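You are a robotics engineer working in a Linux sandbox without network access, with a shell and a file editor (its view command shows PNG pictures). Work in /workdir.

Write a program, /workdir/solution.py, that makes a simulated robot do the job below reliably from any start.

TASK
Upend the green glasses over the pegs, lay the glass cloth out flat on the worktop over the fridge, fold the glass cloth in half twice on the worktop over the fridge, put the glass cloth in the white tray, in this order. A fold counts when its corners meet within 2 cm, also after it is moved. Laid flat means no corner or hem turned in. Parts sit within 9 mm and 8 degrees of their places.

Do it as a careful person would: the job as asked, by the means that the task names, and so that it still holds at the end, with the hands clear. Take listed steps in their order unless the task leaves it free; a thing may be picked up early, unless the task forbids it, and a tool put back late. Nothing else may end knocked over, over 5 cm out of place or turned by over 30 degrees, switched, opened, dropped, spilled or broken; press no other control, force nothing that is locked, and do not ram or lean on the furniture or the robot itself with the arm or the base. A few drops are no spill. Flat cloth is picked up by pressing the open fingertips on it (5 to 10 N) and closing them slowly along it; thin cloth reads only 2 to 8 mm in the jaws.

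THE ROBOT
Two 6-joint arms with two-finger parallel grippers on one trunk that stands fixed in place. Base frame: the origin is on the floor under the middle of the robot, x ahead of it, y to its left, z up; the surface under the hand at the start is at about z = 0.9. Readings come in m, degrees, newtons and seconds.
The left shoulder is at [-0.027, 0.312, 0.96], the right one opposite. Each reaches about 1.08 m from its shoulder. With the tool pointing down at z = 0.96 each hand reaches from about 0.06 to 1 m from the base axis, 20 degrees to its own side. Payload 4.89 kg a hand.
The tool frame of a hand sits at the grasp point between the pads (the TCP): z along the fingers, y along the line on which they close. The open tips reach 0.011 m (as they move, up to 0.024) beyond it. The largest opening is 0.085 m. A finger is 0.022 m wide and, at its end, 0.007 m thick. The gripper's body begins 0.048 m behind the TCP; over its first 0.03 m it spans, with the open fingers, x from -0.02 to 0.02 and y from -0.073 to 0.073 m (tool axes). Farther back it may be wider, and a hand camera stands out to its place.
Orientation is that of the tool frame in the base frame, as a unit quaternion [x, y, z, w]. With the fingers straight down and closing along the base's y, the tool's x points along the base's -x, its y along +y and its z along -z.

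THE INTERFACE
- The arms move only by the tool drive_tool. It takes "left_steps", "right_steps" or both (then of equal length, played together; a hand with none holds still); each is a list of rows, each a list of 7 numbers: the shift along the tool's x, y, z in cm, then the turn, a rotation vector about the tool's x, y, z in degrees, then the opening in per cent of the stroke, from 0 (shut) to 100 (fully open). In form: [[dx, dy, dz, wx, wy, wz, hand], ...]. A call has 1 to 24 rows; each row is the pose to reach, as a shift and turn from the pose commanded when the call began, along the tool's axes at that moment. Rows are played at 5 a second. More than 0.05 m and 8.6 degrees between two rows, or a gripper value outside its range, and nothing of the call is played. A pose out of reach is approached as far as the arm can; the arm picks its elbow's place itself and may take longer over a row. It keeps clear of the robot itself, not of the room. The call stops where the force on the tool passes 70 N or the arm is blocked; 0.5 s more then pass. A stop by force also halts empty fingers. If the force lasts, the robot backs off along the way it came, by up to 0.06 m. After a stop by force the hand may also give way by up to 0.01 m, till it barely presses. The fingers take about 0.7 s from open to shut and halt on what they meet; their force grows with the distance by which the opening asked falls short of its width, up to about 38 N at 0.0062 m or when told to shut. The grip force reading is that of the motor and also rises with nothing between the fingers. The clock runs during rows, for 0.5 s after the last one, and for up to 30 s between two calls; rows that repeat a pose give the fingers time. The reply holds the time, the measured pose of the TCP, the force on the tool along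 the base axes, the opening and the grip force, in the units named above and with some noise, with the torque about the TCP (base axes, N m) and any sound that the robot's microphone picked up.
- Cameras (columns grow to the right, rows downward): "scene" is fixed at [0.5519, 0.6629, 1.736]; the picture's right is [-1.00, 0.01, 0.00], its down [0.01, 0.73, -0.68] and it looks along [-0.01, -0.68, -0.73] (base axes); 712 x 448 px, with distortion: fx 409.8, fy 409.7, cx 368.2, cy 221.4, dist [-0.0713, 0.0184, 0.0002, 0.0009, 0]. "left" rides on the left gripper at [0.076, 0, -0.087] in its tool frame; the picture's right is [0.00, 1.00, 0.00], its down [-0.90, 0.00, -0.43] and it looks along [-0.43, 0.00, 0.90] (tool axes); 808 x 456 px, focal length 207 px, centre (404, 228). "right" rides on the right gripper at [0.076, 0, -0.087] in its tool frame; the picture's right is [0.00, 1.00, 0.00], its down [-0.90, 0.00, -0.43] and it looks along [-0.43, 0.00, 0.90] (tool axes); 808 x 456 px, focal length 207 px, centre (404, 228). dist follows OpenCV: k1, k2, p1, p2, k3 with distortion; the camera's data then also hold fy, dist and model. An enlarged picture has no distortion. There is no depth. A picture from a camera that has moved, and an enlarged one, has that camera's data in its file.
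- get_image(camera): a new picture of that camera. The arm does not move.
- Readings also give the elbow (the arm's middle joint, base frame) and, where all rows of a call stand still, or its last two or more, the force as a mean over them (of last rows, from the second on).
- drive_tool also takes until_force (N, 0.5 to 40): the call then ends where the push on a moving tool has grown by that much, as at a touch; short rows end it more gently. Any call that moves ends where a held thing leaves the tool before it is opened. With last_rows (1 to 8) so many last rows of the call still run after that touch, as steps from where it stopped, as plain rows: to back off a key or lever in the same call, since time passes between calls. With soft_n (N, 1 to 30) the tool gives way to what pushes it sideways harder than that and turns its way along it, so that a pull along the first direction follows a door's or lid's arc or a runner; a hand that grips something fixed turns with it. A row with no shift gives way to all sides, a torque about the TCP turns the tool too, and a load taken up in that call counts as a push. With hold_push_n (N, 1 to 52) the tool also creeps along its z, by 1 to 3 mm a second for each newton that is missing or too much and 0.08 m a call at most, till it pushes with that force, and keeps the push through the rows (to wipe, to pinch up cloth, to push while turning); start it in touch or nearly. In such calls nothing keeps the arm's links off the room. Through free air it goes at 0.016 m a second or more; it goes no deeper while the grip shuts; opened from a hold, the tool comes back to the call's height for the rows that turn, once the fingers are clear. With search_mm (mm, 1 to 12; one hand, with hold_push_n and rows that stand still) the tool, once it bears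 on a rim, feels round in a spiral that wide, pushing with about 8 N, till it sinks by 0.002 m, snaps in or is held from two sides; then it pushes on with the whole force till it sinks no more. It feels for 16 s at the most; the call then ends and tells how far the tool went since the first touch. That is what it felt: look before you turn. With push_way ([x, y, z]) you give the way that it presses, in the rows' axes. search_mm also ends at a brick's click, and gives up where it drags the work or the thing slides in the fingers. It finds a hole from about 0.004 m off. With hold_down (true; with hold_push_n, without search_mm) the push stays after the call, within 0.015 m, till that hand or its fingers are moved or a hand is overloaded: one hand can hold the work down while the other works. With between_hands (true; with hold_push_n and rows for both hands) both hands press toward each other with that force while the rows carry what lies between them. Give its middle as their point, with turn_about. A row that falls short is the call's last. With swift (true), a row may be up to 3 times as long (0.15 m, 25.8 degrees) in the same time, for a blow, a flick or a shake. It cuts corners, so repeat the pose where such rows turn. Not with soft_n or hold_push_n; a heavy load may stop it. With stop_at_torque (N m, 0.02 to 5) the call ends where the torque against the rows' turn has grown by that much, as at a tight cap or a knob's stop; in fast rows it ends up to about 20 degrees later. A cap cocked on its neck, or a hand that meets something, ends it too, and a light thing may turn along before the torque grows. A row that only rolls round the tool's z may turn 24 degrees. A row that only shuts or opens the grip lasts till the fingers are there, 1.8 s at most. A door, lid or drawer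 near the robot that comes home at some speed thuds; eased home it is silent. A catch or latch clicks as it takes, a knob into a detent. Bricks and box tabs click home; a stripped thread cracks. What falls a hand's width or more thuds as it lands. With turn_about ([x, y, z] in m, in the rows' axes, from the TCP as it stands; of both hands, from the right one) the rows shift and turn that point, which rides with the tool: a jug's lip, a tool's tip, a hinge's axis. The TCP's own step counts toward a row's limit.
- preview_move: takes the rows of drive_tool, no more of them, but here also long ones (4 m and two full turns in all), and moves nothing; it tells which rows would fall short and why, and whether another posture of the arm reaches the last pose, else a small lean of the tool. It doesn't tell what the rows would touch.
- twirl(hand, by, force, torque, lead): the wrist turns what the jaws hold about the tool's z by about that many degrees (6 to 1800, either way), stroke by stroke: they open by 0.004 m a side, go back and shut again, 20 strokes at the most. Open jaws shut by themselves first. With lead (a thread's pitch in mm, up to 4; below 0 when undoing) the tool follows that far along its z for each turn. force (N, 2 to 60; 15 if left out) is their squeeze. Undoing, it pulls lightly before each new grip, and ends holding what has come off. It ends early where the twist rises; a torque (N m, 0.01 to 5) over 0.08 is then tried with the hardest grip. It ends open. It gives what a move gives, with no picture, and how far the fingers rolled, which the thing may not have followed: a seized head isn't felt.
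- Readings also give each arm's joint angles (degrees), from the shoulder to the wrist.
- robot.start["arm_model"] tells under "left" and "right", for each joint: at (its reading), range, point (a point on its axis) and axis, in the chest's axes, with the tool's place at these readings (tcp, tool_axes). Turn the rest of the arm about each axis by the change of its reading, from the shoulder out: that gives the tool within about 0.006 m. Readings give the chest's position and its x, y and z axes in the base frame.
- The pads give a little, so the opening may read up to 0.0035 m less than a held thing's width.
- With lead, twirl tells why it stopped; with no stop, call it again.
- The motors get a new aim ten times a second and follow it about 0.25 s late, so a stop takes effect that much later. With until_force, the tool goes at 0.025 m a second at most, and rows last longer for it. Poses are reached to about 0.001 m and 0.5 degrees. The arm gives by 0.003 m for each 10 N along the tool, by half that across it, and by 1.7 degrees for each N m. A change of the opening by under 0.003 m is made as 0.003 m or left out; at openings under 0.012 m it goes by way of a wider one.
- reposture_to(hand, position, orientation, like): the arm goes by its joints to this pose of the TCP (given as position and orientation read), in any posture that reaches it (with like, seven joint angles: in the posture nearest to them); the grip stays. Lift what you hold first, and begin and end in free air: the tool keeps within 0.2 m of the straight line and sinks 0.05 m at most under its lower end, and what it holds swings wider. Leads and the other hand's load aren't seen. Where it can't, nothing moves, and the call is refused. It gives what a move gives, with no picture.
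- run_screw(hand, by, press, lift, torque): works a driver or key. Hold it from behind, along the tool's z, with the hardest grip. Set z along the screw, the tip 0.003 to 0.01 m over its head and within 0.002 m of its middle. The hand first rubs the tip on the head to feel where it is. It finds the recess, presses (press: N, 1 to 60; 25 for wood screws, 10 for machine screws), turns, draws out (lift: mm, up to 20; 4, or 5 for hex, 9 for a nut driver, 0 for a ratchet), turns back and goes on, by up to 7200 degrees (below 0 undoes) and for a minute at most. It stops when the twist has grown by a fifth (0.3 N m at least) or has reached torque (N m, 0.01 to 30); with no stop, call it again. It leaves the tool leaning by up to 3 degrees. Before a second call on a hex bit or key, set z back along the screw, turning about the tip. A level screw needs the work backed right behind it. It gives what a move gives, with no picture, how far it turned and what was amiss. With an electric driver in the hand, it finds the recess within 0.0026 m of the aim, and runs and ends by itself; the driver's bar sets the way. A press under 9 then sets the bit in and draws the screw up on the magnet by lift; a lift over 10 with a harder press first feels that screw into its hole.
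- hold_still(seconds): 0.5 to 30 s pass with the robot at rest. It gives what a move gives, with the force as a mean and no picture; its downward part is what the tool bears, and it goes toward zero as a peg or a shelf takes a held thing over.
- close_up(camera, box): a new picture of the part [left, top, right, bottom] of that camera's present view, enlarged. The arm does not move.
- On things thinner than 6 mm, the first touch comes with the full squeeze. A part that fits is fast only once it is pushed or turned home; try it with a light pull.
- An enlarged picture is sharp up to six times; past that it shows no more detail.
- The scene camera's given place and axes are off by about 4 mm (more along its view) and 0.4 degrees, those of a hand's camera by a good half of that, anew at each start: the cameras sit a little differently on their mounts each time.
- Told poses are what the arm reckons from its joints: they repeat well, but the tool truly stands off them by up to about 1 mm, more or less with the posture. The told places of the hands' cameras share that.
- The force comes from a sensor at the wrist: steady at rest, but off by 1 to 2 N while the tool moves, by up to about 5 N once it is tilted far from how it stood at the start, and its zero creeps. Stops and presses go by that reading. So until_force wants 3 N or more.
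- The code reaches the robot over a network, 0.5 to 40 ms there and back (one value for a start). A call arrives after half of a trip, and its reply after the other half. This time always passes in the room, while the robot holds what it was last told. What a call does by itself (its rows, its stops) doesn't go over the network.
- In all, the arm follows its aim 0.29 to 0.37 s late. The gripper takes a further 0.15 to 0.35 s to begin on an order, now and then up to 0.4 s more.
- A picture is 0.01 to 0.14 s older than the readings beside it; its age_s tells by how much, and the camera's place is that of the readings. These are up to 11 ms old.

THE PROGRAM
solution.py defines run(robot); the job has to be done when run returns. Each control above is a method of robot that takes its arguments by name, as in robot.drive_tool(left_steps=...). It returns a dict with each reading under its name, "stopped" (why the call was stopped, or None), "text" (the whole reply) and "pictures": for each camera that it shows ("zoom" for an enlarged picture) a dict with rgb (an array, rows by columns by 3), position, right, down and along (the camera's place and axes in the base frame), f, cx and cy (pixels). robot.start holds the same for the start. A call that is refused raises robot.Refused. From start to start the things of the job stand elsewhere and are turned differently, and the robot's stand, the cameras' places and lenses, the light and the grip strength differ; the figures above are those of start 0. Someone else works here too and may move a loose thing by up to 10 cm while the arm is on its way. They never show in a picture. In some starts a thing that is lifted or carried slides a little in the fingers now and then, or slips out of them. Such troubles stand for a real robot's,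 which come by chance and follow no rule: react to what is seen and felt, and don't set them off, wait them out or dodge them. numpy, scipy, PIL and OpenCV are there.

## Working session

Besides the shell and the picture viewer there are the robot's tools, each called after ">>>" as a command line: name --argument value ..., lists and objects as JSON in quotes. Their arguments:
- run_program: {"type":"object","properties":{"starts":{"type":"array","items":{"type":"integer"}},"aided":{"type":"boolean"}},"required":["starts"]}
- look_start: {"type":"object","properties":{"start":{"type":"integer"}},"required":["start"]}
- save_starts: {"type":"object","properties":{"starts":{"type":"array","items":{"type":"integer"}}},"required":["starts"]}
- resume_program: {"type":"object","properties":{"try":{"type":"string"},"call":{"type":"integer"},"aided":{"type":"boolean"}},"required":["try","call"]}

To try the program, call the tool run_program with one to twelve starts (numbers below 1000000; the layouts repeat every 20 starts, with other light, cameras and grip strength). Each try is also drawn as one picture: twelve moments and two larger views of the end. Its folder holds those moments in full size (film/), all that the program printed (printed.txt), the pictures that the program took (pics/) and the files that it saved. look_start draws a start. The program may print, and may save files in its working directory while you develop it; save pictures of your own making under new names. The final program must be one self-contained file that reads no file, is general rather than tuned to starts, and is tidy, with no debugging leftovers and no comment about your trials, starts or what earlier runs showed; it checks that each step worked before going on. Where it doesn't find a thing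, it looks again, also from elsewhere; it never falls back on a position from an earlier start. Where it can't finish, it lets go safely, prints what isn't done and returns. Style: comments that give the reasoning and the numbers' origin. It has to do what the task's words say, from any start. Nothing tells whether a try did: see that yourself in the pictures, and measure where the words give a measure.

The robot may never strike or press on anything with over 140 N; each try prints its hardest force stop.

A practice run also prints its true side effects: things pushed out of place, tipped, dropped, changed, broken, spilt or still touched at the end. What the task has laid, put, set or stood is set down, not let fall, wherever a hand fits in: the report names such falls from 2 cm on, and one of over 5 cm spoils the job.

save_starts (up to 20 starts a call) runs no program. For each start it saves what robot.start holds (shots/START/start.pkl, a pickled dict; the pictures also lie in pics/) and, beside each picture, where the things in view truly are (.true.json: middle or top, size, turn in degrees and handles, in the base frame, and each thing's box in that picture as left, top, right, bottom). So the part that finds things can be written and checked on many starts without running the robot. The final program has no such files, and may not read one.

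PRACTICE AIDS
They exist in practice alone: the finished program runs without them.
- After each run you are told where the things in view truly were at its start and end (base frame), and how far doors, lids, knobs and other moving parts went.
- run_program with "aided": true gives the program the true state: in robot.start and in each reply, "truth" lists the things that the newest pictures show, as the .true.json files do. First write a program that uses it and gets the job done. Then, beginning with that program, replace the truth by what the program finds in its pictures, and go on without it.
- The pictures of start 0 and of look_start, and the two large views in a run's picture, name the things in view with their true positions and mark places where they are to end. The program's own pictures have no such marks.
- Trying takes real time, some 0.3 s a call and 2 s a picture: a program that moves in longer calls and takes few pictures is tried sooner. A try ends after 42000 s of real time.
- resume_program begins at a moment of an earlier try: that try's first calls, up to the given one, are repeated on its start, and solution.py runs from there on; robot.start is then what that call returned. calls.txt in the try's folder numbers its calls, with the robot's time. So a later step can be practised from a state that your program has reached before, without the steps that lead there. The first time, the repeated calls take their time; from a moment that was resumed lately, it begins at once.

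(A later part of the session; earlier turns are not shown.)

```bash
cd /workdir && cat src/a_core.py
```

```text
import functools
import itertools
import math

import cv2
import numpy as np
from scipy import ndimage, optimize
from scipy.spatial.transform import Rotation

SIDES = ("left", "right")
X, Y, Z = np.eye(3)
STROKE = 0.085
RING = np.array([(math.cos(a), math.sin(a)) for a in np.radians(np.arange(0, 360, 10))])


class Trouble(Exception):
    """A step that did not work."""


def unit(v):
    v = np.asarray(v, float)
    return v / (np.linalg.norm(v) + 1e-12)


def norm(v):
    return float(np.linalg.norm(v))


def at(xy, z):
    return np.array([xy[0], xy[1], z], float)


def heading(degrees):
    return np.array([math.cos(math.radians(degrees)), math.sin(math.radians(degrees)), 0.0])


def bearing(v):
    return math.degrees(math.atan2(v[1], v[0]))


def wrapped(degrees):
    return (degrees + 180) % 360 - 180


def spin(axis, degrees):
    return Rotation.from_rotvec(unit(axis) * math.radians(degrees)).as_matrix()


def down(yaw=0.0, lean=0.0):
    """Tool axes with the fingers down, their tips leaning by `lean` toward the heading `yaw`.

    The jaws close level and across that heading; the camera is on the side away from it.
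    """
    return spin(Z, yaw) @ spin(Y, -lean) @ np.diag([-1.0, 1.0, -1.0])


def turned(R, v):
    return np.einsum("...ij,...j->...i", R, v)


class Pose:
    """A place p and axes R (columns x, y, z), or a stack of them."""

    def __init__(self, p, R):
        self.p, self.R = np.array(p, float), np.array(R, float)

    def __matmul__(self, other):
        return Pose(self.p + turned(self.R, other.p), self.R @ other.R)

    def __getitem__(self, index):
        return Pose(self.p[index], self.R[index])

    def inverse(self):
        return Pose(-self.R.T @ self.p, self.R.T)

    def shifted(self, by):
        return Pose(self.p + by, self.R)

    def back(self, by):
        return Pose(self.p - by * self.R[..., 2], self.R)

    def turn_to(self, other):
        return Rotation.from_matrix(np.swapaxes(self.R, -1, -2) @ other.R).as_rotvec()

    def toward(self, other, share):
        turn = Rotation.from_rotvec(self.turn_to(other) * share).as_matrix()
        return Pose(self.p + share * (other.p - self.p), self.R @ turn)


def stack(poses):
    return Pose([pose.p for pose in poses], [pose.R for pose in poses])


def tip(opening):
    """How far the fingertips reach beyond the TCP: they swing on 57 mm links, 11 mm open, 24 mm shut."""
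    return math.sqrt(0.057 ** 2 - (opening / 2 - 0.0055) ** 2) - 0.0324


def fingertips_at(place, R, opening=0.0):
    """The pose of the TCP that puts the middle between the fingertips there."""
    return Pose(place - tip(opening) * R[:, 2], R)


def hand_balls(opening):
    """Balls (x, y, z, radius; tool axes) that cover a hand, after its outline in the other hand's camera."""
    end, half = tip(opening), opening / 2
    balls = [(0, 0, z, 0.042) for z in (-0.125, -0.16, -0.2, -0.24, -0.27)]          # body and wrist
    balls += [(0.083, 0, -0.1, 0.022), (0.055, 0, -0.113, 0.012)]                     # camera on its stalk
    for s in (-1, 1):
        balls += [(x, s * (half + 0.0065), end - z, 0.0075) for x in (-0.0045, 0.0045)
                  for z in (0.006, 0.016, 0.026, 0.036)]                              # finger
        balls += [(x, s * (half + 0.003), end - 0.046, 0.01) for x in (-0.01, 0.01)]  # inner link
        knuckle, root = np.array([0, s * (half + 0.02), end - 0.05]), np.array([0, s * 0.06, end - 0.093])
        balls += [(*(knuckle + t * (root - knuckle)), 0.014) for t in (0, 0.33, 0.67, 1)]
        balls += [(0, s * 0.015, -0.068, 0.024), (0, s * 0.02, -0.09, 0.025)]         # palm
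        balls += [(-0.043, s * 0.006, -0.097, 0.019)]                                 # box at the back
    return np.array(balls)


class Arm:
    """Kinematics of one arm, from the model that the robot tells; all of it works on stacks."""

    def __init__(self, model, chest):
        self.used = [i for i, axis in enumerate(model["axis"]) if norm(axis) > 0.5]
        self.zero = np.radians(model["at"])[self.used]
        self.limits = np.radians(model["range"])[self.used]
        self.axes = np.array([unit(chest.R @ model["axis"][i]) for i in self.used])
        self.points = np.array([chest.p + chest.R @ model["point"][i] for i in self.used])
        tool_axes = Rotation.from_matrix(np.array(model["tool_axes"]).T).as_matrix()
        self.tool = chest @ Pose(model["tcp"], tool_axes)

    def forward(self, q):
        """The tool's pose, and each joint's point and axis, at the joint angles q (n by 6)."""
        link = Pose(np.zeros((len(q), 3)), np.tile(np.eye(3), (len(q), 1, 1)))
        points, axes = [], []
        for point, axis, angle in zip(self.points, self.axes, (q - self.zero).T):
            points.append(link.p + link.R @ point)
            axes.append(link.R @ axis)
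            R = link.R @ Rotation.from_rotvec(angle[:, None] * axis).as_matrix()
            link = Pose(points[-1] - R @ point, R)
        return link @ self.tool, np.stack(points, 1), np.stack(axes, 1)

    def solve(self, pose, q):
        """Joint angles for the poses, by Newton's method from the nearby angles q, and which are sound.

        Sound means reached, 8 degrees inside the joints' ranges, and 15 degrees off the straight
        elbow and the straight wrist, where the arm would have to whip round.
        """
        for _ in range(12):
            tool, points, axes = self.forward(q)
            error = np.c_[pose.p - tool.p, turned(tool.R, tool.turn_to(pose))]
            reached = np.abs(error).max(1) < 5e-4
            if reached.all():
                break
            Jt = np.concatenate([np.cross(axes, tool.p[:, None] - points), axes], 2)
            step = turned(Jt, np.linalg.solve(np.swapaxes(Jt, 1, 2) @ Jt + 1e-5 * np.eye(6), error[..., None])[..., 0])
            q = q + step * np.minimum(1.0, 0.4 / (np.abs(step).max(1, keepdims=True) + 1e-9))
        inside = np.minimum(q - self.limits[:, 0], self.limits[:, 1] - q).min(1) > math.radians(8)
        bent = (q[:, 2] > math.radians(15)) & (np.abs(np.sin(q[:, 4])) > math.sin(math.radians(15)))
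        return q, reached & inside & bent

    def balls(self, q, opening):
        """Middles (n by m by 3) and radii of balls that cover the hand, the wrist and the forearm."""
        tool, points, _ = self.forward(q)
        hand = hand_balls(opening)
        elbow, wrist, side_wrist = points[:, 2], points[:, 3], points[:, 4]
        arm = [elbow + t * (wrist - elbow) for t in (0, 0.33, 0.67, 1)] + [(wrist + side_wrist) / 2, side_wrist]
        middles = tool.p[:, None] + np.einsum("nij,mj->nmi", tool.R, hand[:, :3])
        return np.concatenate([middles, np.stack(arm, 1)], 1), np.r_[hand[:, 3], 0.075, 0.05, 0.05, 0.06, 0.055, 0.06]

    def trace(self, legs, q, opening, steps=6):
        """Follow straight legs from the angles q: whether each way is sound, its end angles and its balls."""
        count = len(legs[-1].p)
        q = np.tile(q, (count, 1)) if q.ndim == 1 else q
        here, sound, swept = self.forward(q)[0], np.ones(count, bool), []
        for goal in legs:
            for share in np.arange(1, steps + 1) / steps:
                q, good = self.solve(here.toward(goal, share), q)
                sound &= good
                swept.append(self.balls(q, opening))
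            here = goal
        return sound, q, (np.concatenate([m for m, _ in swept], 1), np.concatenate([r for _, r in swept]))


class Picture:
    """A picture with its camera: from the room to pixels and back."""

    def __init__(self, data):
        self.rgb = np.ascontiguousarray(data["rgb"])
        self.p = np.array(data["position"], float)
        self.R = np.array([unit(data[k]) for k in ("right", "down", "along")]).T
        self.K = np.array([[data["f"], 0, data["cx"]], [0, data.get("fy", data["f"]), data["cy"]], [0, 0, 1.0]])
        self.dist = np.array(data.get("dist", np.zeros(5)), float)
        self.hidden = np.zeros(self.rgb.shape[:2], bool)

    def tones(self):
        """Brightness, yellowness and redness as logarithms, so that shadows leave the last two alone."""
        red, green, blue = np.log(cv2.GaussianBlur(self.rgb.astype(np.float32), (0, 0), 0.8) + 4).transpose(2, 0, 1)
        return green, green - blue, red - green

    def hide(self, middles, radii):
        """Mark what lies behind these balls."""
        mask = self.hidden.astype(np.uint8)
        for middle, radius in zip(middles, radii):
            ray = middle - self.p
            side = unit(np.cross(ray, self.R[:, 0]))
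            rim = middle + radius * (RING[:, :1] * side + RING[:, 1:] * unit(np.cross(ray, side)))
            if ((rim - self.p) @ self.R[:, 2]).min() > 0.005:
                cv2.fillConvexPoly(mask, np.round(self.pixels(rim)).astype(np.int32), 1)
        self.hidden = mask > 0

    def pixels(self, points):
        c = (np.asarray(points, float) - self.p) @ self.R
        depth = np.maximum(c[..., 2], 1e-3)
        x, y = c[..., 0] / depth, c[..., 1] / depth
        if self.dist.any():
            k1, k2, p1, p2, k3 = self.dist[:5]
            r2 = np.minimum(x * x + y * y, 2.0)
            k = 1 + r2 * (k1 + r2 * (k2 + r2 * k3))
            x, y = x * k + 2 * p1 * x * y + p2 * (r2 + 2 * x * x), y * k + p1 * (r2 + 2 * y * y) + 2 * p2 * x * y
        return np.stack([x * self.K[0, 0] + self.K[0, 2], y * self.K[1, 1] + self.K[1, 2]], -1)

    def sample(self, image, xy, z):
        """A picture-sized image at a raster of places on the level z; NaN where they are not seen."""
        pixels = self.pixels(np.concatenate([xy, np.full(xy.shape[:2] + (1,), z)], -1)).astype(np.float32)
        image = np.where(self.hidden, np.nan, image).astype(np.float32)
        return cv2.remap(image, pixels[..., 0], pixels[..., 1], cv2.INTER_LINEAR, borderValue=np.nan)

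    def rays(self, pixels):
        flat = cv2.undistortPoints(np.asarray(pixels, float).reshape(-1, 1, 2), self.K, self.dist).reshape(-1, 2)
        return np.c_[flat, np.ones(len(flat))] @ self.R.T

    def on_level(self, pixels, z):
        rays = self.rays(pixels)
        return self.p + rays * ((z - self.p[2]) / rays[:, 2:])


class Body:
    """The robot's controls in terms of poses in the base frame."""

    def __init__(self, robot):
        self.robot = robot
        self.last = robot.start
        chest = Pose(robot.start["chest position"], np.array(robot.start["chest axes"]).T)
        self.arms = {s: Arm(robot.start["arm_model"][s], chest) for s in SIDES}
        self.aim = {s: self.pose(s) for s in SIDES}
        self.opening = {s: min(STROKE, self.width(s)) for s in SIDES}

    def pose(self, side):
        return Pose(self.last[side + "_position"], Rotation.from_quat(self.last[side + "_orientation"]).as_matrix())

    def fingertips(self, side):
        return self.pose(side).back(-tip(min(STROKE, self.width(side)))).p

    def joints(self, side):
        return np.radians(self.last[side + "_joint angles"])[self.arms[side].used]

    def width(self, side):
        return self.last[side + "_width"]

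    def force(self, side):
        return np.array(self.last[side + "_contact_force"])

    def note(self, reply):
        self.last = {**self.last, **reply}
        return reply

    def play(self, tracks, **options):
        """Play rows of (pose, opening) for one or both hands; tells why it stopped, or None."""
        count = max(len(t) for t in tracks.values())
        for first in range(0, count, 24):
            rows, ends = {}, {}
            for side, track in tracks.items():
                origin = self.aim[side]
                part = [track[min(i, len(track) - 1)] for i in range(first, min(first + 24, count))]
                rows[side + "_steps"] = [
                    [*map(float, 100 * origin.R.T @ (pose.p - origin.p)), *map(float, np.degrees(origin.turn_to(pose))),
                     float(np.clip(100 * opening / STROKE, 0, 100))] for pose, opening in part]
                ends[side] = part[-1]
            reply = self.note(self.robot.drive_tool(**rows, **options))
            stopped = reply["stopped"]
            for side, (pose, opening) in ends.items():
                now = self.pose(side)
                # A loaded arm gives by a few millimetres; more than this means that it fell short.
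                short = norm(now.p - pose.p) > 0.012 or norm(now.turn_to(pose)) > math.radians(4)
                if short and not options:
                    stopped = stopped or "the %s hand fell short" % side
                self.opening[side] = opening
                self.aim[side] = now if stopped or options else pose
            if stopped:
                return stopped
        return None

    def tracks(self, ways, step=0.04, turn=7.5, settle=1):
        """Rows along straight legs through the given poses, the hands keeping pace leg by leg."""
        tracks = {s: [] for s in ways}
        here = {s: self.aim[s] for s in ways}
        for leg in range(max(len(w) for w in ways.values())):
            goal = {s: w[min(leg, len(w) - 1)] for s, w in ways.items()}
            n = max(max(norm(goal[s].p - here[s].p) / step, math.degrees(norm(here[s].turn_to(goal[s]))) / turn)
                    for s in ways)
            n = max(1, math.ceil(n))
            for s in ways:
                tracks[s] += [(here[s].toward(goal[s], (i + 1) / n), self.opening[s]) for i in range(n)]
            here = goal
        return {s: t + t[-1:] * settle for s, t in tracks.items()}

    def move(self, step=0.04, turn=7.5, **ways):
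        ways = {s: w if isinstance(w, list) else [w] for s, w in ways.items()}
        return self.play(self.tracks(ways, step, turn))

    def go(self, step=0.04, turn=7.5, **ways):
        """A move that has to run to its end."""
        stopped = self.move(step, turn, **ways)
        if stopped:
            raise Trouble(stopped)

    def room(self, ways, opening, posts):
        """The least gap between the arms, and from them to the walls and posts, on these ways; -1 if out of reach."""
        count, swept = max(map(len, ways.values())), []
        for side in SIDES:
            way = ways.get(side, [self.aim[side]])
            legs = [stack([way[min(i, len(way) - 1)]]) for i in range(count)]
            sound, _, (middles, radii) = self.arms[side].trace(legs, self.joints(side), opening, steps=4)
            if not sound[0]:
                return -1.0
            swept.append((middles.reshape(4 * count, -1, 3), radii.reshape(4 * count, -1)))
        (left, left_radii), (right, right_radii) = swept
        between = np.linalg.norm(left[:, :, None] - right[:, None], axis=-1) - left_radii[..., None] - right_radii[:, None]
        return min([between.min()] + [wall_gap(balls).min() for balls in swept]
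                   + [post_gap(balls, np.array(post), post[2]).min() for balls in swept for post in posts])

    def jaws(self, rows=3, **openings):
        return self.play({s: [(self.aim[s], w)] * rows for s, w in openings.items()})

    def look(self, side, box=None):
        """A picture from a hand's camera, enlarged if a box is given, with that hand masked out."""
        if box is None:
            data = self.note(self.robot.get_image(camera=side))["pictures"][side]
        else:
            data = self.note(self.robot.close_up(camera=side, box=[int(v) for v in box]))["pictures"]["zoom"]
        picture = Picture(data)
        if side in SIDES:
            hand, balls = self.pose(side), hand_balls(min(STROKE, self.width(side)))
            picture.hide(hand.p + balls[:, :3] @ hand.R.T, balls[:, 3] + 0.003)
        return picture
```

```bash
cd /workdir && cat src/b_room.py src/c_sight.py
```

```text
# The fixed kitchen, measured in the hand cameras' pictures.
TABLE = 0.9
FRONT_EDGE, BACK_WALL, SIDE_WALL = 0.30, 1.08, -0.60

# The things' sizes, measured the same way.
GLASS_RADIUS, GLASS_HEIGHT = 0.024, 0.14
BOARD_LENGTH, BOARD_WIDTH, BOARD_TOP = 0.36, 0.08, TABLE + 0.016
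PEG_PITCH, PEG_FOOT, PEG_HEAD, PEG_TOP = 0.07, 0.016, 0.007, TABLE + 0.095
PEG_STEPS = PEG_PITCH * np.arange(-2, 3)

# 17 mm below a glass's end the pads lie on it in full and the links above them still clear it.
GRIP_DEPTH = 0.017
# At this height a held glass clears the glasses on the pegs by 2 cm.
CARRY = BOARD_TOP + 2 * GLASS_HEIGHT - GRIP_DEPTH + 0.02
HUB = np.array([0.55, -0.15, CARRY])
TAKE_OPENING, LEAVE_OPENING = 0.074, 0.06


def wall_gap(balls):
    """For each way, the least gap between its balls and the two walls."""
    middles, radii = balls
    return (np.minimum(middles[..., 1] - SIDE_WALL, BACK_WALL - middles[..., 0]) - radii).min(-1)


def post_gap(balls, xy, top, radius=GLASS_RADIUS):
    """For each way, the least gap between its balls and an upright cylinder on the worktop."""
    middles, radii = balls
    aside = np.maximum(np.linalg.norm(middles[..., :2] - xy[:2], axis=-1) - radius, 0)
    return (np.hypot(aside, np.maximum(middles[..., 2] - top, 0)) - radii).min(-1)


class Approaches:
    """All the ways in which the right hand can come down on the top end of an upright glass."""

    def __init__(self, arm, hub_joints, xy, top, opening, leans=(0, 15, 25, 35, 43, 50)):
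        self.angles = np.array([(yaw, lean) for lean in leans for yaw in range(-150, 151, 10)], float)
        hubs = stack([Pose(HUB, down(0, lean)) for _, lean in self.angles])
        over = stack([Pose(at(xy, CARRY), down(*angles)) for angles in self.angles])
        on = over.shifted((top - GRIP_DEPTH - CARRY) * Z)
        sound, q, swept = arm.trace([hubs, over, on], hub_joints, opening, steps=3)
        self.balls = arm.balls(q, opening)
        self.room = np.where(sound, wall_gap(swept), -1.0)
        self.gaps = {}

    def best(self, posts):
        """(merit, gap, yaw, lean) of the best way among the posts (x, y, top)."""
        for post in posts:
            if post not in self.gaps:
                self.gaps[post] = post_gap(self.balls, np.array(post), post[2])
        gap = np.min([self.room] + [self.gaps[post] for post in posts], axis=0)
        # A gap of 3 cm is ample; among ample ways the least twisted one wins.
        merit = -np.exp(-np.clip(gap, -0.1, 0.03) / 0.008) - np.abs(self.angles) @ [2e-4, 4e-4]
        i = int(np.argmax(merit))
        return merit[i], gap[i], *self.angles[i]


def plan_order(takes, puts, standing, pegs, others):
    """Which glass to take next and which peg to put it on, so that all later steps keep room too.

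    takes and puts hold the Approaches for the posts in standing and pegs; others are there throughout.
    """
    @functools.cache
    def search(glasses, free):
        if not glasses or not free:
            return 0.0, None
        filled = [pegs[j] for j in range(len(pegs)) if j not in free] + others
        options = []
        for i in glasses:
            posts = [standing[k] for k in glasses - {i}] + filled
            take = takes[i].best(posts)[0]
            options += [(take + puts[j].best(posts)[0] + search(glasses - {i}, free - {j})[0], (i, j)) for j in free]
        return max(options)

    return search(frozenset(range(len(standing))), frozenset(range(len(pegs))))[1]




class Map:
    """A level patch of the room as a raster: rows run along x, columns along y."""

    def __init__(self, xs, ys, cell=0.001):
        self.origin, self.cell = np.array([xs[0], ys[0]], float), cell
        self.xy = np.stack(np.meshgrid(np.arange(*xs, cell), np.arange(*ys, cell), indexing="ij"), -1)

    @classmethod
    def around(cls, xy, half, cell=0.001):
        return cls((xy[0] - half, xy[0] + half), (xy[1] - half, xy[1] + half), cell)

    def places(self, cells):
        return self.origin + self.cell * np.asarray(cells, float)

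    def disc(self, radius):
        size = 2 * round(radius / self.cell) + 1
        return cv2.getStructuringElement(cv2.MORPH_ELLIPSE, (size, size))


def paleness(picture, area, z=TABLE + 0.002):
    """0 on the wood and about 1 on the cloth and the tray, which are 0.25 less yellow under any light."""
    yellow = picture.tones[1]
    bare = picture.sample(yellow, Map((FRONT_EDGE + 0.02, 0.8), (-0.38, 0.38), 0.005).xy, TABLE)
    wood = np.nanpercentile(bare, 80) if np.isfinite(bare).any() else np.nan
    return (wood - picture.sample(yellow, area.xy, z)) / 0.25


def outline_of(mask, area):
    """The outline of a mask's largest patch, anticlockwise from above, in metres."""
    contours = cv2.findContours(mask.astype(np.uint8), cv2.RETR_EXTERNAL, cv2.CHAIN_APPROX_NONE)[0]
    if not contours:
        return None
    points = area.places(max(contours, key=cv2.contourArea)[:, 0, ::-1])
    return points if cv2.contourArea(points.astype(np.float32), True) > 0 else points[::-1]


def line_through(points):
    along_x, along_y, x, y = cv2.fitLine(points.astype(np.float32), cv2.DIST_L1, 0, 1e-4, 1e-3).ravel()
    return np.array([x, y], float), np.array([along_x, along_y], float)


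def cross(a, b):
    return a[..., 0] * b[..., 1] - a[..., 1] * b[..., 0]


class Corner:
    """A corner's tip and the headings of its two edges: the first lies clockwise of the second, by `angle`."""

    def __init__(self, tip_xy, inward, angle=90.0, long_first=None):
        self.p, self.heading, self.angle, self.long_first = np.array(tip_xy[:2], float), inward, angle, long_first
        self.inward = heading(inward)[:2]

    def edge(self, first):
        return self.heading + (-0.5 if first else 0.5) * self.angle

    def moved(self, tip_xy):
        return Corner(tip_xy, self.heading, self.angle, self.long_first)


def true_corner(outline, index, pictures):
    """The cloth's own corner at this point of its outline, or None where folds make the bend.

    The red lines are 40 mm apart. One runs along each long edge, and the first cross line lies 20 mm
    from the short edge: so the lines tell an own corner, and which of its edges is the long one.
    """
    point, reach = outline[index], np.arange(7, 36)
    lines = [line_through(outline[(index + s * reach) % len(outline)]) for s in (1, -1)]
    u, v = [way * np.sign(way @ (on - point)) for on, way in lines]
    angle = math.degrees(math.atan2(cross(u, v), u @ v))
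    if not 62 < angle < 118:
        return None
    meet = lines[0][0] + u * cross(lines[1][0] - lines[0][0], v) / cross(u, v)
    if norm(meet - point) > 0.011:
        return None
    steps = np.arange(0.006, 0.05, 0.001)
    patch = meet + steps[:, None, None] * u + steps[None, :, None] * v
    for picture in sorted(pictures, key=lambda picture: norm(picture.p[:2] - point)):
        red = picture.sample(picture.tones[2], patch, TABLE + 0.002)
        if np.isnan(red).any():
            continue
        # Along each edge: how much redder it gets about 20 mm from the corner than about 40 mm from it.
        first, second = [np.mean(band[np.abs(steps - 0.02) < 0.007].max(0) - band[np.abs(steps - 0.04) < 0.007].max(0))
                         for band in (red[:, steps < 0.034], red.T[:, steps < 0.034])]
        if first * second < 0 and min(abs(first), abs(second)) > 0.045:
            return Corner((meet + point) / 2, bearing(u + v), angle, bool(first > 0))
    return None


class Sheet:
    """The cloth as it lies: its outline, the box round it, and those of its own corners that lie open."""

    def __init__(self, outline, pictures):
        self.outline, self.pictures = outline, pictures
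        self.area = cv2.contourArea(outline.astype(np.float32))
        middle, _, angle = cv2.minAreaRect(outline.astype(np.float32))
        self.middle, self.yaw = np.array(middle, float), (angle + 45) % 90 - 45
        # Anticlockwise: near left, near right, far right, far left.
        self.ends = [Corner(outline[np.argmin(outline @ heading(inward)[:2])], inward)
                     for inward in self.yaw - 45 + 90 * np.arange(4)]
        self.sides = np.array([norm(self.ends[(i + 1) % 4].p - self.ends[i].p) for i in range(4)])
        ahead, behind = np.roll(outline, -18, 0) - outline, np.roll(outline, 18, 0) - outline
        bend = np.arctan2(cross(ahead, behind), (ahead * behind).sum(1)) % (2 * math.pi)
        sharp = np.flatnonzero((bend < math.radians(130)) & (bend == ndimage.minimum_filter1d(bend, 41, mode="wrap")))
        self.corners = []
        for corner in filter(None, (true_corner(outline, i, pictures) for i in sharp)):
            if all(norm(corner.p - known.p) > 0.02 for known in self.corners):
                self.corners.append(corner)


def pale_outline(pictures, area, without=None):
    """The largest pale patch in the first picture; the others fill its blind spots and rule out the lamp's glare."""
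    views = [paleness(picture, area) for picture in pictures]
    pale, possible = views[0], np.ones(area.xy.shape[:2], bool) if without is None else ~without
    for view in views[1:]:
        possible &= cv2.dilate((~(view < 0.55)).astype(np.uint8), area.disc(0.004)) > 0
        pale = np.where(np.isnan(pale), view, pale)
    mask = cv2.morphologyEx(((pale > 0.55) & possible).astype(np.uint8), cv2.MORPH_CLOSE, area.disc(0.002))
    outline = outline_of(cv2.morphologyEx(mask, cv2.MORPH_OPEN, area.disc(0.002)), area)
    return outline if outline is not None and len(outline) > 100 else None
```

```bash
cd /workdir && cat src/e_cloth.py exp/dev.py exp/e21.py
```

```text
# The cloth, measured flat; and where it is worked on: on the worktop over the fridge (x 0.32 to 0.82,
# y -0.24 to 0.36), as far from the peg board's side as the reach of both hands allows.
CLOTH_LENGTH, CLOTH_WIDTH = 0.44, 0.32
SPREAD_Y, FOLD_X, FOLD_Y = 0.07, 0.36, -0.04
WORKTOP = Map((FRONT_EDGE + 0.005, 0.82), (-0.58, 0.39))
LOOKOUTS = {"left": Pose([0.55, 0.21, 1.24], down()), "right": Pose([0.54, -0.14, 1.23], down())}

# Jaws that close across a corner's diagonal fold it into a little fin and take all its layers. The tip
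# stays at the fingers' edge, where it can be placed; closed along the diagonal, they would roll it in.
FIN_DEPTH, FIN_OPENING, FIN_PUSH = 0.024, 0.064, 7
# Once let go and smoothed, the tip lies this far from where the fingers stood.
FIN_REACH = 0.018
# Empty jaws read 0, one thickness of cloth 1.5 mm or more.
HOLDS_CLOTH = 0.0008


class Hem:
    """Two hands that hold the ends of an edge and move as one.

    `line` is the heading from the right hand to the left one, `twists` are the hands' yaws against it.
    """

    def __init__(self, grips, twists, leans=None):
        across = grips["left"] - grips["right"]
        self.middle, self.half = (grips["left"] + grips["right"]) / 2, norm(across) / 2
        self.line = 90 + wrapped(bearing(across) - 90)
        self.twists, self.leans = twists, leans or dict.fromkeys(SIDES, 0.0)

    def poses(self, middle, height, line=90.0, tilt=0.0, half=None):
        """Both hands, with their fingertips this high over the worktop; `tilt` leans them forward for reach."""
        return {side: fingertips_at(at(middle, TABLE + height) + sign * (half or self.half) * heading(line),
                                    spin(Y, -tilt) @ down(line + self.twists[side], self.leans[side]))
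                for side, sign in zip(SIDES, (1, -1))}


def by_side(stations):
    return {side: [station[side] for station in stations] for side in SIDES}


class ClothWork:
    """Spreads the cloth, folds it twice and lays it in the tray."""

    def __init__(self, body, tray, posts):
        self.body, self.tray, self.posts = body, tray, posts

    # Looking

    def survey(self):
        """Look at the worktop with both hands' cameras."""
        body = self.body
        body.opening.update(left=0.0, right=0.0)
        for side in sorted(SIDES, key=lambda side: body.aim[side].p[0]):
            raised = Pose(at(body.aim[side].p, max(1.15, body.aim[side].p[2])), body.aim[side].R)
            body.go(**{side: raised})
        body.go(**LOOKOUTS)
        pictures = [body.look(side, [174, 10, 634, 270]) for side in SIDES]
        outline = pale_outline(pictures, WORKTOP, self.tray.covers(WORKTOP.xy, 0.035))
        if outline is None:
            raise Trouble("the cloth is not in sight")
        sheet = Sheet(outline, pictures)
        dev_sheet(body, sheet)  # dev
        return sheet

    def sharpened(self, corner, pictures, reach):
        """The corner with its tip as near pictures show it, or None if it is not within reach of its old place."""
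        area = Map.around(corner.p + 0.02 * corner.inward, reach + 0.05)
        outline = pale_outline(pictures, area, self.tray.covers(area.xy, 0.012))
        if outline is None:
            return None
        seen = outline[np.argmin(outline @ corner.inward)]
        print("   tip", mm(corner.p), mm(seen))  # dev
        return corner.moved(seen) if norm(seen - corner.p) < reach else None

    # Gripping

    @staticmethod
    def approach(corner, yaw, depth=FIN_DEPTH):
        """Two places to look at a corner from, and the place where the fingers come down on it."""
        return [fingertips_at(at(corner.p + inside * corner.inward, TABLE + height), down(yaw), FIN_OPENING)
                for inside, height in ((0.05, 0.14), (0.03, 0.085), (depth, 0.025), (depth, 0.006))]

    def pinch(self, corners, yaws, depth=FIN_DEPTH):
        """Look at the corners from close by, then press the open fingers down and close them slowly."""
        body, pictures = self.body, {side: [] for side in corners}
        body.opening.update(dict.fromkeys(corners, FIN_OPENING))
        for station in (0, 1):
            body.go(**{side: self.approach(corner, yaws[side])[station] for side, corner in corners.items()})
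            for side in corners:
                pictures[side].insert(0, body.look(side))
        corners = {side: self.sharpened(corner, pictures[side], 0.025) for side, corner in corners.items()}
        if None in corners.values():
            raise Trouble("a corner of the cloth is not where it was")
        body.go(**{side: self.approach(corner, yaws[side], depth)[2:] for side, corner in corners.items()})
        self.work_jaws(corners, [FIN_OPENING] * 4 + [*np.linspace(FIN_OPENING, 0.012, 10)[1:], 0, 0], FIN_PUSH)
        dev(body, "pinched", corners)  # dev
        self.check_hold(corners)

    def work_jaws(self, sides, openings, push=None):
        """Move the jaws while the fingertips stay at their height, or keep pressing with `push`."""
        body = self.body
        tracks = {side: [(body.aim[side].back(tip(opening) - tip(body.opening[side])), opening) for opening in openings]
                  for side in sides}
        stopped = body.play(tracks, **({"hold_push_n": push} if push else {}))
        if stopped:
            raise Trouble(stopped)

    def check_hold(self, sides=SIDES):
        if not all(HOLDS_CLOTH < self.body.width(side) < 0.025 for side in sides):
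            raise Trouble("the cloth is not in the fingers")

    def carry(self, stations, step=0.03):
        self.body.go(step=step, **by_side(stations))
        self.check_hold()

    def stretch(self, hem, middle, height, longest):
        """Part the hands till the edge pulls; ease it by the 4 mm that each hand runs on after that."""
        body = self.body
        body.play(body.tracks(by_side([hem.poses(middle, height, half=longest / 2)]), 0.003), until_force=3)
        self.check_hold()
        hem.half = norm(body.fingertips("left") - body.fingertips("right")) / 2 - 0.004
        print("   span", round(2 * hem.half, 3), body.force("left"), body.force("right"))  # dev

    def let_go(self, opening=0.045):
        self.work_jaws(SIDES, np.linspace(0.012, opening, 5))
        self.body.go(step=0.025, **{side: self.body.aim[side].shifted(0.05 * Z) for side in SIDES})

    def smooth(self, places, yaws, height):
        """Spread the fins again: press lightly and open across them, which pulls the cloth neither way."""
        body = self.body
        body.opening.update(dict.fromkeys(places, 0.012))
        body.go(**{side: [fingertips_at(at(place, TABLE + up), down(yaws[side]), 0.012) for up in (0.065, 0.055, height)]
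                   for side, place in places.items()})
        self.work_jaws(places, [0.012] * 4 + [*np.linspace(0.012, 0.056, 7)], 4)
        body.go(**{side: body.aim[side].shifted(0.06 * Z) for side in places})

    # Laying out flat

    def slide(self, sheet):
        """Press on the heap and draw it to the worktop's middle: the corners that trail behind come open."""
        body, goal = self.body, np.array([0.5, 0.04])
        way = unit(goal - sheet.middle)
        start = sheet.middle - 0.025 * way
        R = down(90 + wrapped(2 * (bearing(way) - 90)) / 2)
        body.opening["right"] = STROKE
        body.go(left=Pose([0.45, 0.42, 1.22], down()),
                right=[fingertips_at(at(start, TABLE + up), R, STROKE) for up in (0.17, 0.025)])
        shares = [0] * 7 + [*np.linspace(0, 1, int(norm(goal - start) / 0.02) + 2)[1:], 1]
        body.play({"right": [(body.aim["right"].shifted(share * at(goal - start, 0)), STROKE) for share in shares]}, hold_push_n=3)

    def plan_hold(self, pairs, hanging):
        """Of the ways to take a pair of corners and lift them to `hanging`, the best one that has room.

        pairs holds (merit, a, b), where a's first edge leads to b; `hanging(a, left_holds_a)` gives the
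        place and height to lift to and a further merit, or None if that choice of hands will not do.
        """
        options = []
        for (merit, a, b), left_holds_a in itertools.product(pairs, (True, False)):
            goal = hanging(a, left_holds_a)
            for flips in itertools.product((0, 180), repeat=2) if goal else ():
                # With its camera outside the corner a hand sees the tip best.
                options.append((merit + goal[2] - sum(flips) / 900, a, b, left_holds_a, flips, goal))
        for _, a, b, left_holds_a, flips, (middle, height, _) in sorted(options, key=lambda option: -option[0]):
            corners = dict(zip(SIDES, (a, b) if left_holds_a else (b, a)))
            yaws = {side: wrapped(corners[side].heading + flip) for side, flip in zip(SIDES, flips)}
            hem = Hem({side: corner.p + FIN_DEPTH * corner.inward for side, corner in corners.items()}, {})
            if abs(hem.line - 90) > 120 or hem.half < 0.09:
                continue
            for side, corner, back in zip(SIDES, corners.values(), (180, 0)):
                hem.twists[side] = yaws[side] - hem.line - wrapped(corner.edge(corner is a) + back - hem.line)
            rise = [hem.poses(hem.middle + share * (middle - hem.middle), up, hem.line + turn * (90 - hem.line))
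                    for share, up, turn in ((0, 0.06, 0), (0.5, 0.45 * height, 0.1), (0.8, 0.72 * height, 0.55), (1, height, 1))]
            ways = {side: self.approach(corners[side], yaws[side])[::3] + by_side(rise)[side] for side in SIDES}
            room = self.body.room(ways, FIN_OPENING, self.posts)
            print("   option", left_holds_a, flips, round(hem.line), round(room, 3))  # dev
            if room > 0.012:
                return corners, yaws, hem, rise, left_holds_a
        return None

    def spread(self, sheet):
        """Hang the cloth from two neighbouring corners and draw it down over the worktop. False if no two will do."""
        pairs = []
        for a, b in itertools.permutations(sheet.corners, 2):
            way = unit(b.p - a.p)
            facing = heading(a.edge(True))[:2] @ way - heading(b.edge(False))[:2] @ way
            # Neighbours are mirror images of each other, and a long edge leaves less to hang.
            pairs.append((facing + 2 * (a.long_first != b.long_first) + 0.5 * a.long_first, a, b))
        plan = self.plan_hold([pair for pair in pairs if pair[0] > 0.5],
                              lambda a, left_holds_a: (np.array([0.5, SPREAD_Y]), 0.36, -1.0 * (left_holds_a and not a.long_first)))
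        if plan is None:
            return False
        corners, yaws, hem, rise, toward_robot = plan
        self.pinch(corners, yaws)
        self.carry(rise)
        self.stretch(hem, (0.5, SPREAD_Y), 0.36, 0.56)
        dev(self.body, "hang")  # dev
        # The span tells which edge is held. The cloth is laid along a slope that is a little flatter
        # than 45 degrees, so that it slides 5 cm and its trailing hem is drawn out.
        if 2 * hem.half < 0.34:
            y, stations = 0.15, ((0.33, 0.47, 0), (0.42, 0.37, 0), (0.72, 0.06, 10), (0.775, 0.007, 0))
        elif toward_robot:
            y, stations = SPREAD_Y, ((0.73, 0.35, 18), (0.67, 0.27, 15), (0.42, 0.05, 0), (0.365, 0.007, 0))
        else:
            y, stations = SPREAD_Y, ((0.31, 0.35, 0), (0.37, 0.27, 0), (0.615, 0.05, 0), (0.665, 0.007, 0))
        self.carry([hem.poses((x, y), height, tilt=tilt) for x, height, tilt in stations])
        dev(self.body, "laid")  # dev
        places = {side: self.body.fingertips(side)[:2] for side in SIDES}
        self.let_go()
        self.smooth(places, {side: 90 + hem.twists[side] for side in SIDES}, 0.007)
        return True

    # Folding

    def fold(self, hem, length, out, goal, height, guides):
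        """Fold the hanging cloth without turning the held corners over.

        Its lower half is laid away from `goal`, against the heading `out`; then the hands come back over
        it and set their corners on those that lie there, as the hands' cameras show them.
        """
        body, line = self.body, 90 if abs(out) == 180 else 180
        forward, drop = heading(out)[:2], length - 0.02
        self.carry([hem.poses(goal + 0.04 * forward, drop + 0.03, line)])
        dev(body, "hang")  # dev
        self.carry([hem.poses(goal - 0.03 * forward, drop - 0.03, line),
                    hem.poses(goal - (length / 2 + 0.035) * forward, drop - length / 2 - 0.015, line)], 0.025)
        dev(body, "laid")  # dev
        lying = {side: Corner(goal + sign * (hem.half + 0.012) * heading(line)[:2], out + 180 + sign * 45)
                 for side, sign in zip(SIDES, (1, -1))}
        pictures = {side: [] for side in SIDES}

        def over(back, up):
            ends = {side: corner.p + FIN_REACH * corner.inward for side, corner in lying.items()}
            across = ends["left"] - ends["right"]
            half = min(hem.half, norm(across) / 2)
            middle = np.mean([ends[side] - sign * half * unit(across) for side, sign in zip(SIDES, (1, -1)) if side in guides], 0)
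            return hem.poses(middle - back * forward, up, line + wrapped(bearing(across) - line), half=half)

        # On the way back the upper half gets 2 cm of slack, which the crease's round takes up.
        for reach, stations in ((0.07, ((length / 2 - 0.03, length / 2 - 0.01), (0.045, 0.065))),
                                (0.035, ((0.012, 0.032),)), (0.02, ((0.002, 0.02), (0, height)))):
            for side in SIDES:
                pictures[side].insert(0, body.look(side))
                lying[side] = self.sharpened(lying[side], pictures[side][:1], reach) or lying[side]
            self.carry([over(*station) for station in stations], 0.02)
            dev(body, "back")  # dev
        dev(body, "down", SIDES)  # dev
        self.let_go()
        dev(body, "released")  # dev
        return {side: corner.p + 0.022 * corner.inward for side, corner in lying.items()}

    def fold_once(self, sheet):
        """Short edge on short edge, with the corners toward the robot."""
        ends = sheet.ends
        pairs = [(0.0, ends[i], ends[(i + 1) % 4]) for i in np.argsort(sheet.sides)[:2]]
        hanging = np.array([FOLD_X + 0.06, FOLD_Y])
        plan = self.plan_hold(pairs, lambda a, left_holds_a: (hanging, CLOTH_LENGTH, a.p[1]) if left_holds_a else None)
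        if plan is None:
            raise Trouble("the cloth's corners are out of reach")
        corners, yaws, hem, rise, _ = plan
        self.pinch(corners, yaws)
        self.carry(rise)
        self.stretch(hem, hanging, CLOTH_LENGTH, CLOTH_WIDTH + 0.02)
        places = self.fold(hem, CLOTH_LENGTH, 180, np.array([FOLD_X, FOLD_Y]), 0.008, SIDES)
        self.smooth(places, {side: 90 + hem.twists[side] for side in SIDES}, 0.01)

    def take_left_end(self, sheet, depth):
        """Take the folded cloth's left edge: its loose corners with the left hand, its crease with the right.

        The hands are only 0.19 m apart, so the left one grips first and then leans out of the way.
        """
        body, near, far = self.body, sheet.ends[0], sheet.ends[3]
        yaws = {"left": near.heading, "right": wrapped(far.heading + 180)}
        body.go(right=Pose([0.6, -0.25, 1.22], down(45)))
        self.pinch({"left": near}, yaws, depth)
        body.go(left=fingertips_at(body.fingertips("left") + 0.008 * Z, down(yaws["left"], 22)))
        self.pinch({"right": far}, yaws, depth)
        line = 180 + sheet.yaw
        return Hem({side: body.fingertips(side)[:2] for side in SIDES},
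                   {side: yaws[side] - line for side in SIDES}, {"left": 22.0, "right": 0.0})

    def fold_again(self, sheet):
        hem, goal = self.take_left_end(sheet, 0.026), np.array([FOLD_X + CLOTH_LENGTH / 4, -0.01])
        self.carry([hem.poses(hem.middle, 0.04, hem.line), hem.poses(goal, 0.2, 180), hem.poses(goal, CLOTH_WIDTH, 180)])
        places = self.fold(hem, CLOTH_WIDTH, 90, goal, 0.013, ["left"])
        self.body.go(right=[self.body.aim["right"].shifted(0.1 * Z), Pose([0.6, -0.25, 1.22], down(45))])
        self.smooth({"left": places["left"]}, {"left": -45}, 0.015)


import pickle
np.set_printoptions(precision=3, suppress=True, linewidth=200)
def mm(p): return '('+','.join(f'{v*1000:.0f}' for v in p)+')'
def things(r):
    T=r.get('truth',[]); return T['things'] if isinstance(T,dict) else T
def dev(b,n='',crops=()):
    for s in crops: b.look(s,[264,160,544,318])
    if 'truth' in b.last: b.note(b.robot.get_image(camera='scene'))
    t=[t for t in things(b.last) if t['name']=='glass cloth']
    print(f"{b.last['time']:.0f} {n}",*[f"{s[0].upper()}{mm(b.fingertips(s)-TABLE*Z)}w{b.width(s)*1000:.0f}" for s in SIDES],*(['T',t[0]['lies_open'],*[mm(np.array(c)-TABLE*Z) for c in t[0]['own_corners']]] if t else []))
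def dev_sheet(b,S):
    print('   S',round(S.area/.44/.32,3),mm(S.sides),*[f"{mm(c.p)}{c.heading:.0f}{'L' if c.long_first else 'S'}" for c in S.corners]); dev(b,'survey')
def resumed(robot):
    if 'arm_model' not in robot.start:
        s=pickle.load(open('/workdir/shots/0/start.pkl','rb'))
        robot.start={**s,**robot.hold_still(seconds=0.5)}
    b=Body(robot); b.note(robot.get_image(camera='scene')); return b
class FakeTray:
    middle=np.array([.454,-.483]); yaw=-1
    def covers(s,xy,m): return (np.abs(xy[...,0]-.454)<.1325+m)&(np.abs(xy[...,1]+.483)<.1+m)
POSTS0=[(.817,-.118,1.056),(.838,-.186,1.056),(.862,-.252,1.056)]
def run(robot):
    b=resumed(robot); W=ClothWork(b,FakeTray(),POSTS0)
    S=W.survey(); W.slide(S); S=W.survey()
    assert W.spread(S)
    S=W.survey()
    if S.area/.44/.32<.94 or len(S.corners)<4: return
    W.fold_once(S); S=W.survey()
```

```bash
cd /workdir && ls runs | tail -5 && ls runs/032_start0 runs/032_start0/pics | head -80 && cat runs/032_start0/printed.txt && cat runs/032_start0/calls.txt | cut -c1-110 | tail -60 && cat tools.py mont.py mk.sh
```

```text
028_start0
029_start0
030_start0
031_start0
032_start0
runs/032_start0:
calls.txt
film
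film.png
pics
printed.txt
solution.py

runs/032_start0/pics:
184_scene.json
184_scene.png
188_zoom.json
188_zoom.png
189_zoom.json
189_zoom.png
190_scene.json
190_scene.png
198_zoom.json
198_zoom.png
199_zoom.json
199_zoom.png
200_scene.json
200_scene.png
202_left.json
202_left.png
203_right.json
203_right.png
205_left.json
205_left.png
206_right.json
206_right.png
209_zoom.json
209_zoom.png
210_zoom.json
210_zoom.png
211_scene.json
211_scene.png
215_scene.json
215_scene.png
218_scene.json
218_scene.png
228_zoom.json
228_zoom.png
229_zoom.json
229_zoom.png
230_scene.json
230_scene.png
   S 0.239 (129,224,149,225) (370,-348)53L (451,-191)-103L
284 survey L(550,210,316)w0 R(540,-140,306)w0 T 0.28 (364,-347,1) (594,-361,3) (588,-199,1) (357,-215,1)
   S 0.401 (239,177,223,180) (343,12)-9S (431,-134)87L (604,-94)131S (649,17)153L
301 survey L(550,210,315)w0 R(541,-140,306)w0 T 0.42 (436,-133,1) (607,-94,3) (650,19,7) (369,-3,1)
   option True (0, 0) 4 -1.0
   option False (0, 0) 184 -1.0
   option False (0, 0) 4 -1.0
   option True (0, 180) 4 -1.0
   option True (180, 0) 4 0.04
   tip (649,17) (651,19)
   tip (343,12) (354,13)
315 pinched L(630,29,2)w3 R(378,8,3)w4 T 0.38 (398,-127,1) (643,-66,3) (652,18,11) (377,8,1)
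   span 0.368 [ 0.9 -1.2 -1.7] [ 0.2  2.2 -0.2]
327 hang L(499,259,356)w3 R(501,-117,357)w4 T 0.14 (493,-104,222) (524,161,96) (481,275,367) (501,-117,354)
334 laid L(366,254,7)w3 R(366,-116,8)w4 T 0.64 (485,-116,2) (638,173,2) (349,271,18) (365,-116,5)
   S 0.657 (407,181,375,299) (635,171)-152S (359,286)-52L
353 survey L(549,209,315)w0 R(541,-138,305)w0 T 0.68 (481,-114,1) (638,173,2) (361,284,1) (356,-123,1)
136 254.5 s drive_tool
137 255.9 s drive_tool
138 259.1 s drive_tool
139 259.2 s get_image
140 259.2 s get_image
141 263.5 s drive_tool
142 263.5 s get_image
143 268.4 s drive_tool
144 270.0 s drive_tool
145 273.5 s drive_tool
146 275.5 s drive_tool
147 275.5 s get_image
148 275.6 s close_up
149 275.6 s get_image
150 277.5 s drive_tool
151 277.5 s get_image
152 279.1 s drive_tool
153 281.1 s drive_tool
154 284.4 s drive_tool
155 284.4 s close_up
156 284.4 s close_up
157 284.6 s get_image
158 288.7 s drive_tool
159 294.1 s drive_tool
160 294.9 s drive_tool
161 296.0 s drive_tool
162 298.0 s drive_tool
163 301.2 s drive_tool
164 301.2 s close_up
165 301.3 s close_up
166 301.4 s get_image
167 303.7 s drive_tool
168 303.8 s get_image
169 303.8 s get_image
170 305.0 s drive_tool
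171 305.1 s get_image
172 305.1 s get_image
173 306.6 s drive_tool
174 315.4 s drive_tool
175 315.4 s close_up
176 315.4 s close_up
177 315.5 s get_image
178 320.9 s drive_tool
179 322.3 s drive_tool
180 327.2 s drive_tool
181 327.2 s get_image
182 332.6 s drive_tool
183 333.9 s drive_tool
184 333.9 s get_image
185 336.9 s drive_tool
186 338.4 s drive_tool
187 340.0 s drive_tool
188 343.8 s drive_tool
189 345.0 s drive_tool
190 346.9 s drive_tool
191 348.7 s drive_tool
192 353.1 s drive_tool
193 353.1 s close_up
194 353.2 s close_up
195 353.3 s get_image
import json,glob,pickle,sys,cv2,numpy as np
ns={}
for f in sorted(glob.glob('/workdir/src/*.py')): exec(compile(open(f).read(),f,'exec'),ns)
globals().update({k:v for k,v in ns.items() if not k.startswith('__')})
def load(f):
    f=f.replace('.png','').replace('.json','')
    d=json.load(open(f+'.json')); d['rgb']=cv2.imread(f+'.png')[:,:,::-1]
    return Picture(d)
def draw(im,pic,pts,col=(0,255,255),k=1,closed=True):
    px=(pic.pixels(pts)+0.5)*k-0.5
    cv2.polylines(im,[np.round(px*16).astype(np.int32)],closed,col,1,cv2.LINE_AA,4)
def ring(c,r,n=40):
    a=np.linspace(0,2*np.pi,n,endpoint=False); return np.array(c)+r*np.c_[np.cos(a),np.sin(a),0*a]
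def big(pic,k=2):
    return cv2.resize(pic.rgb[:,:,::-1],None,fx=k,fy=k,interpolation=cv2.INTER_CUBIC)
def truth(s):
    T={}
    for c in ['scene','right','left']:
        for t in json.load(open(f'/workdir/shots/{s%20}/pics/000_{c}.true.json'))['things']:
            T[t['name']+str(t.get('centre',''))]=t
    T=list(T.values())
    return dict(glasses=np.array([t['centre'] for t in T if 'juice' in t['name']]),board=[t for t in T if t['name']=='peg board'][0],tray=[t for t in T if t['name']=='white tray'][0])
def plan(pic,x0,x1,y0,y1,k=2000,z=0.901):
    """rectified top view: image right=+y, down=+x"""
    yy,xx=np.meshgrid(np.arange(y0,y1,1/k),np.arange(x0,x1,1/k))
    m=pic.pixels(np.stack([xx,yy,0*xx+z],-1)).astype(np.float32)
    return cv2.remap(pic.rgb[:,:,::-1],m[...,0],m[...,1],cv2.INTER_CUBIC)
def pics(run,kind=''):
    return [f for f in sorted(glob.glob(f'/workdir/runs/{run:03d}_*/pics/*{kind}*.png'),key=lambda f:int(f.split('/')[-1].split('_')[0]))]
import sys,cv2,numpy as np
# mont.py out cols scale files...
out,cols,scale=sys.argv[1],int(sys.argv[2]),float(sys.argv[3])
ims=[]
for f in sys.argv[4:]:
    im=cv2.imread(f)
    im=cv2.resize(im,None,fx=scale,fy=scale,interpolation=cv2.INTER_AREA if scale<1 else cv2.INTER_CUBIC)
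    cv2.putText(im,f.split('/')[-1][:-4],(4,14),0,0.45,(0,255,255),1); ims.append(im)
h=max(i.shape[0] for i in ims); w=max(i.shape[1] for i in ims)
ims=[cv2.copyMakeBorder(i,0,h-i.shape[0],0,w-i.shape[1],0) for i in ims]
while len(ims)%cols: ims.append(ims[0]*0)
cv2.imwrite(out,np.vstack([np.hstack(ims[i:i+cols]) for i in range(0,len(ims),cols)]))
#!/bin/bash
# mk.sh [experiment]: joins the parts (and an experiment's run) into solution.py
cd /workdir; cat src/*.py $@ > solution.py; python3 -m py_compile solution.py
```

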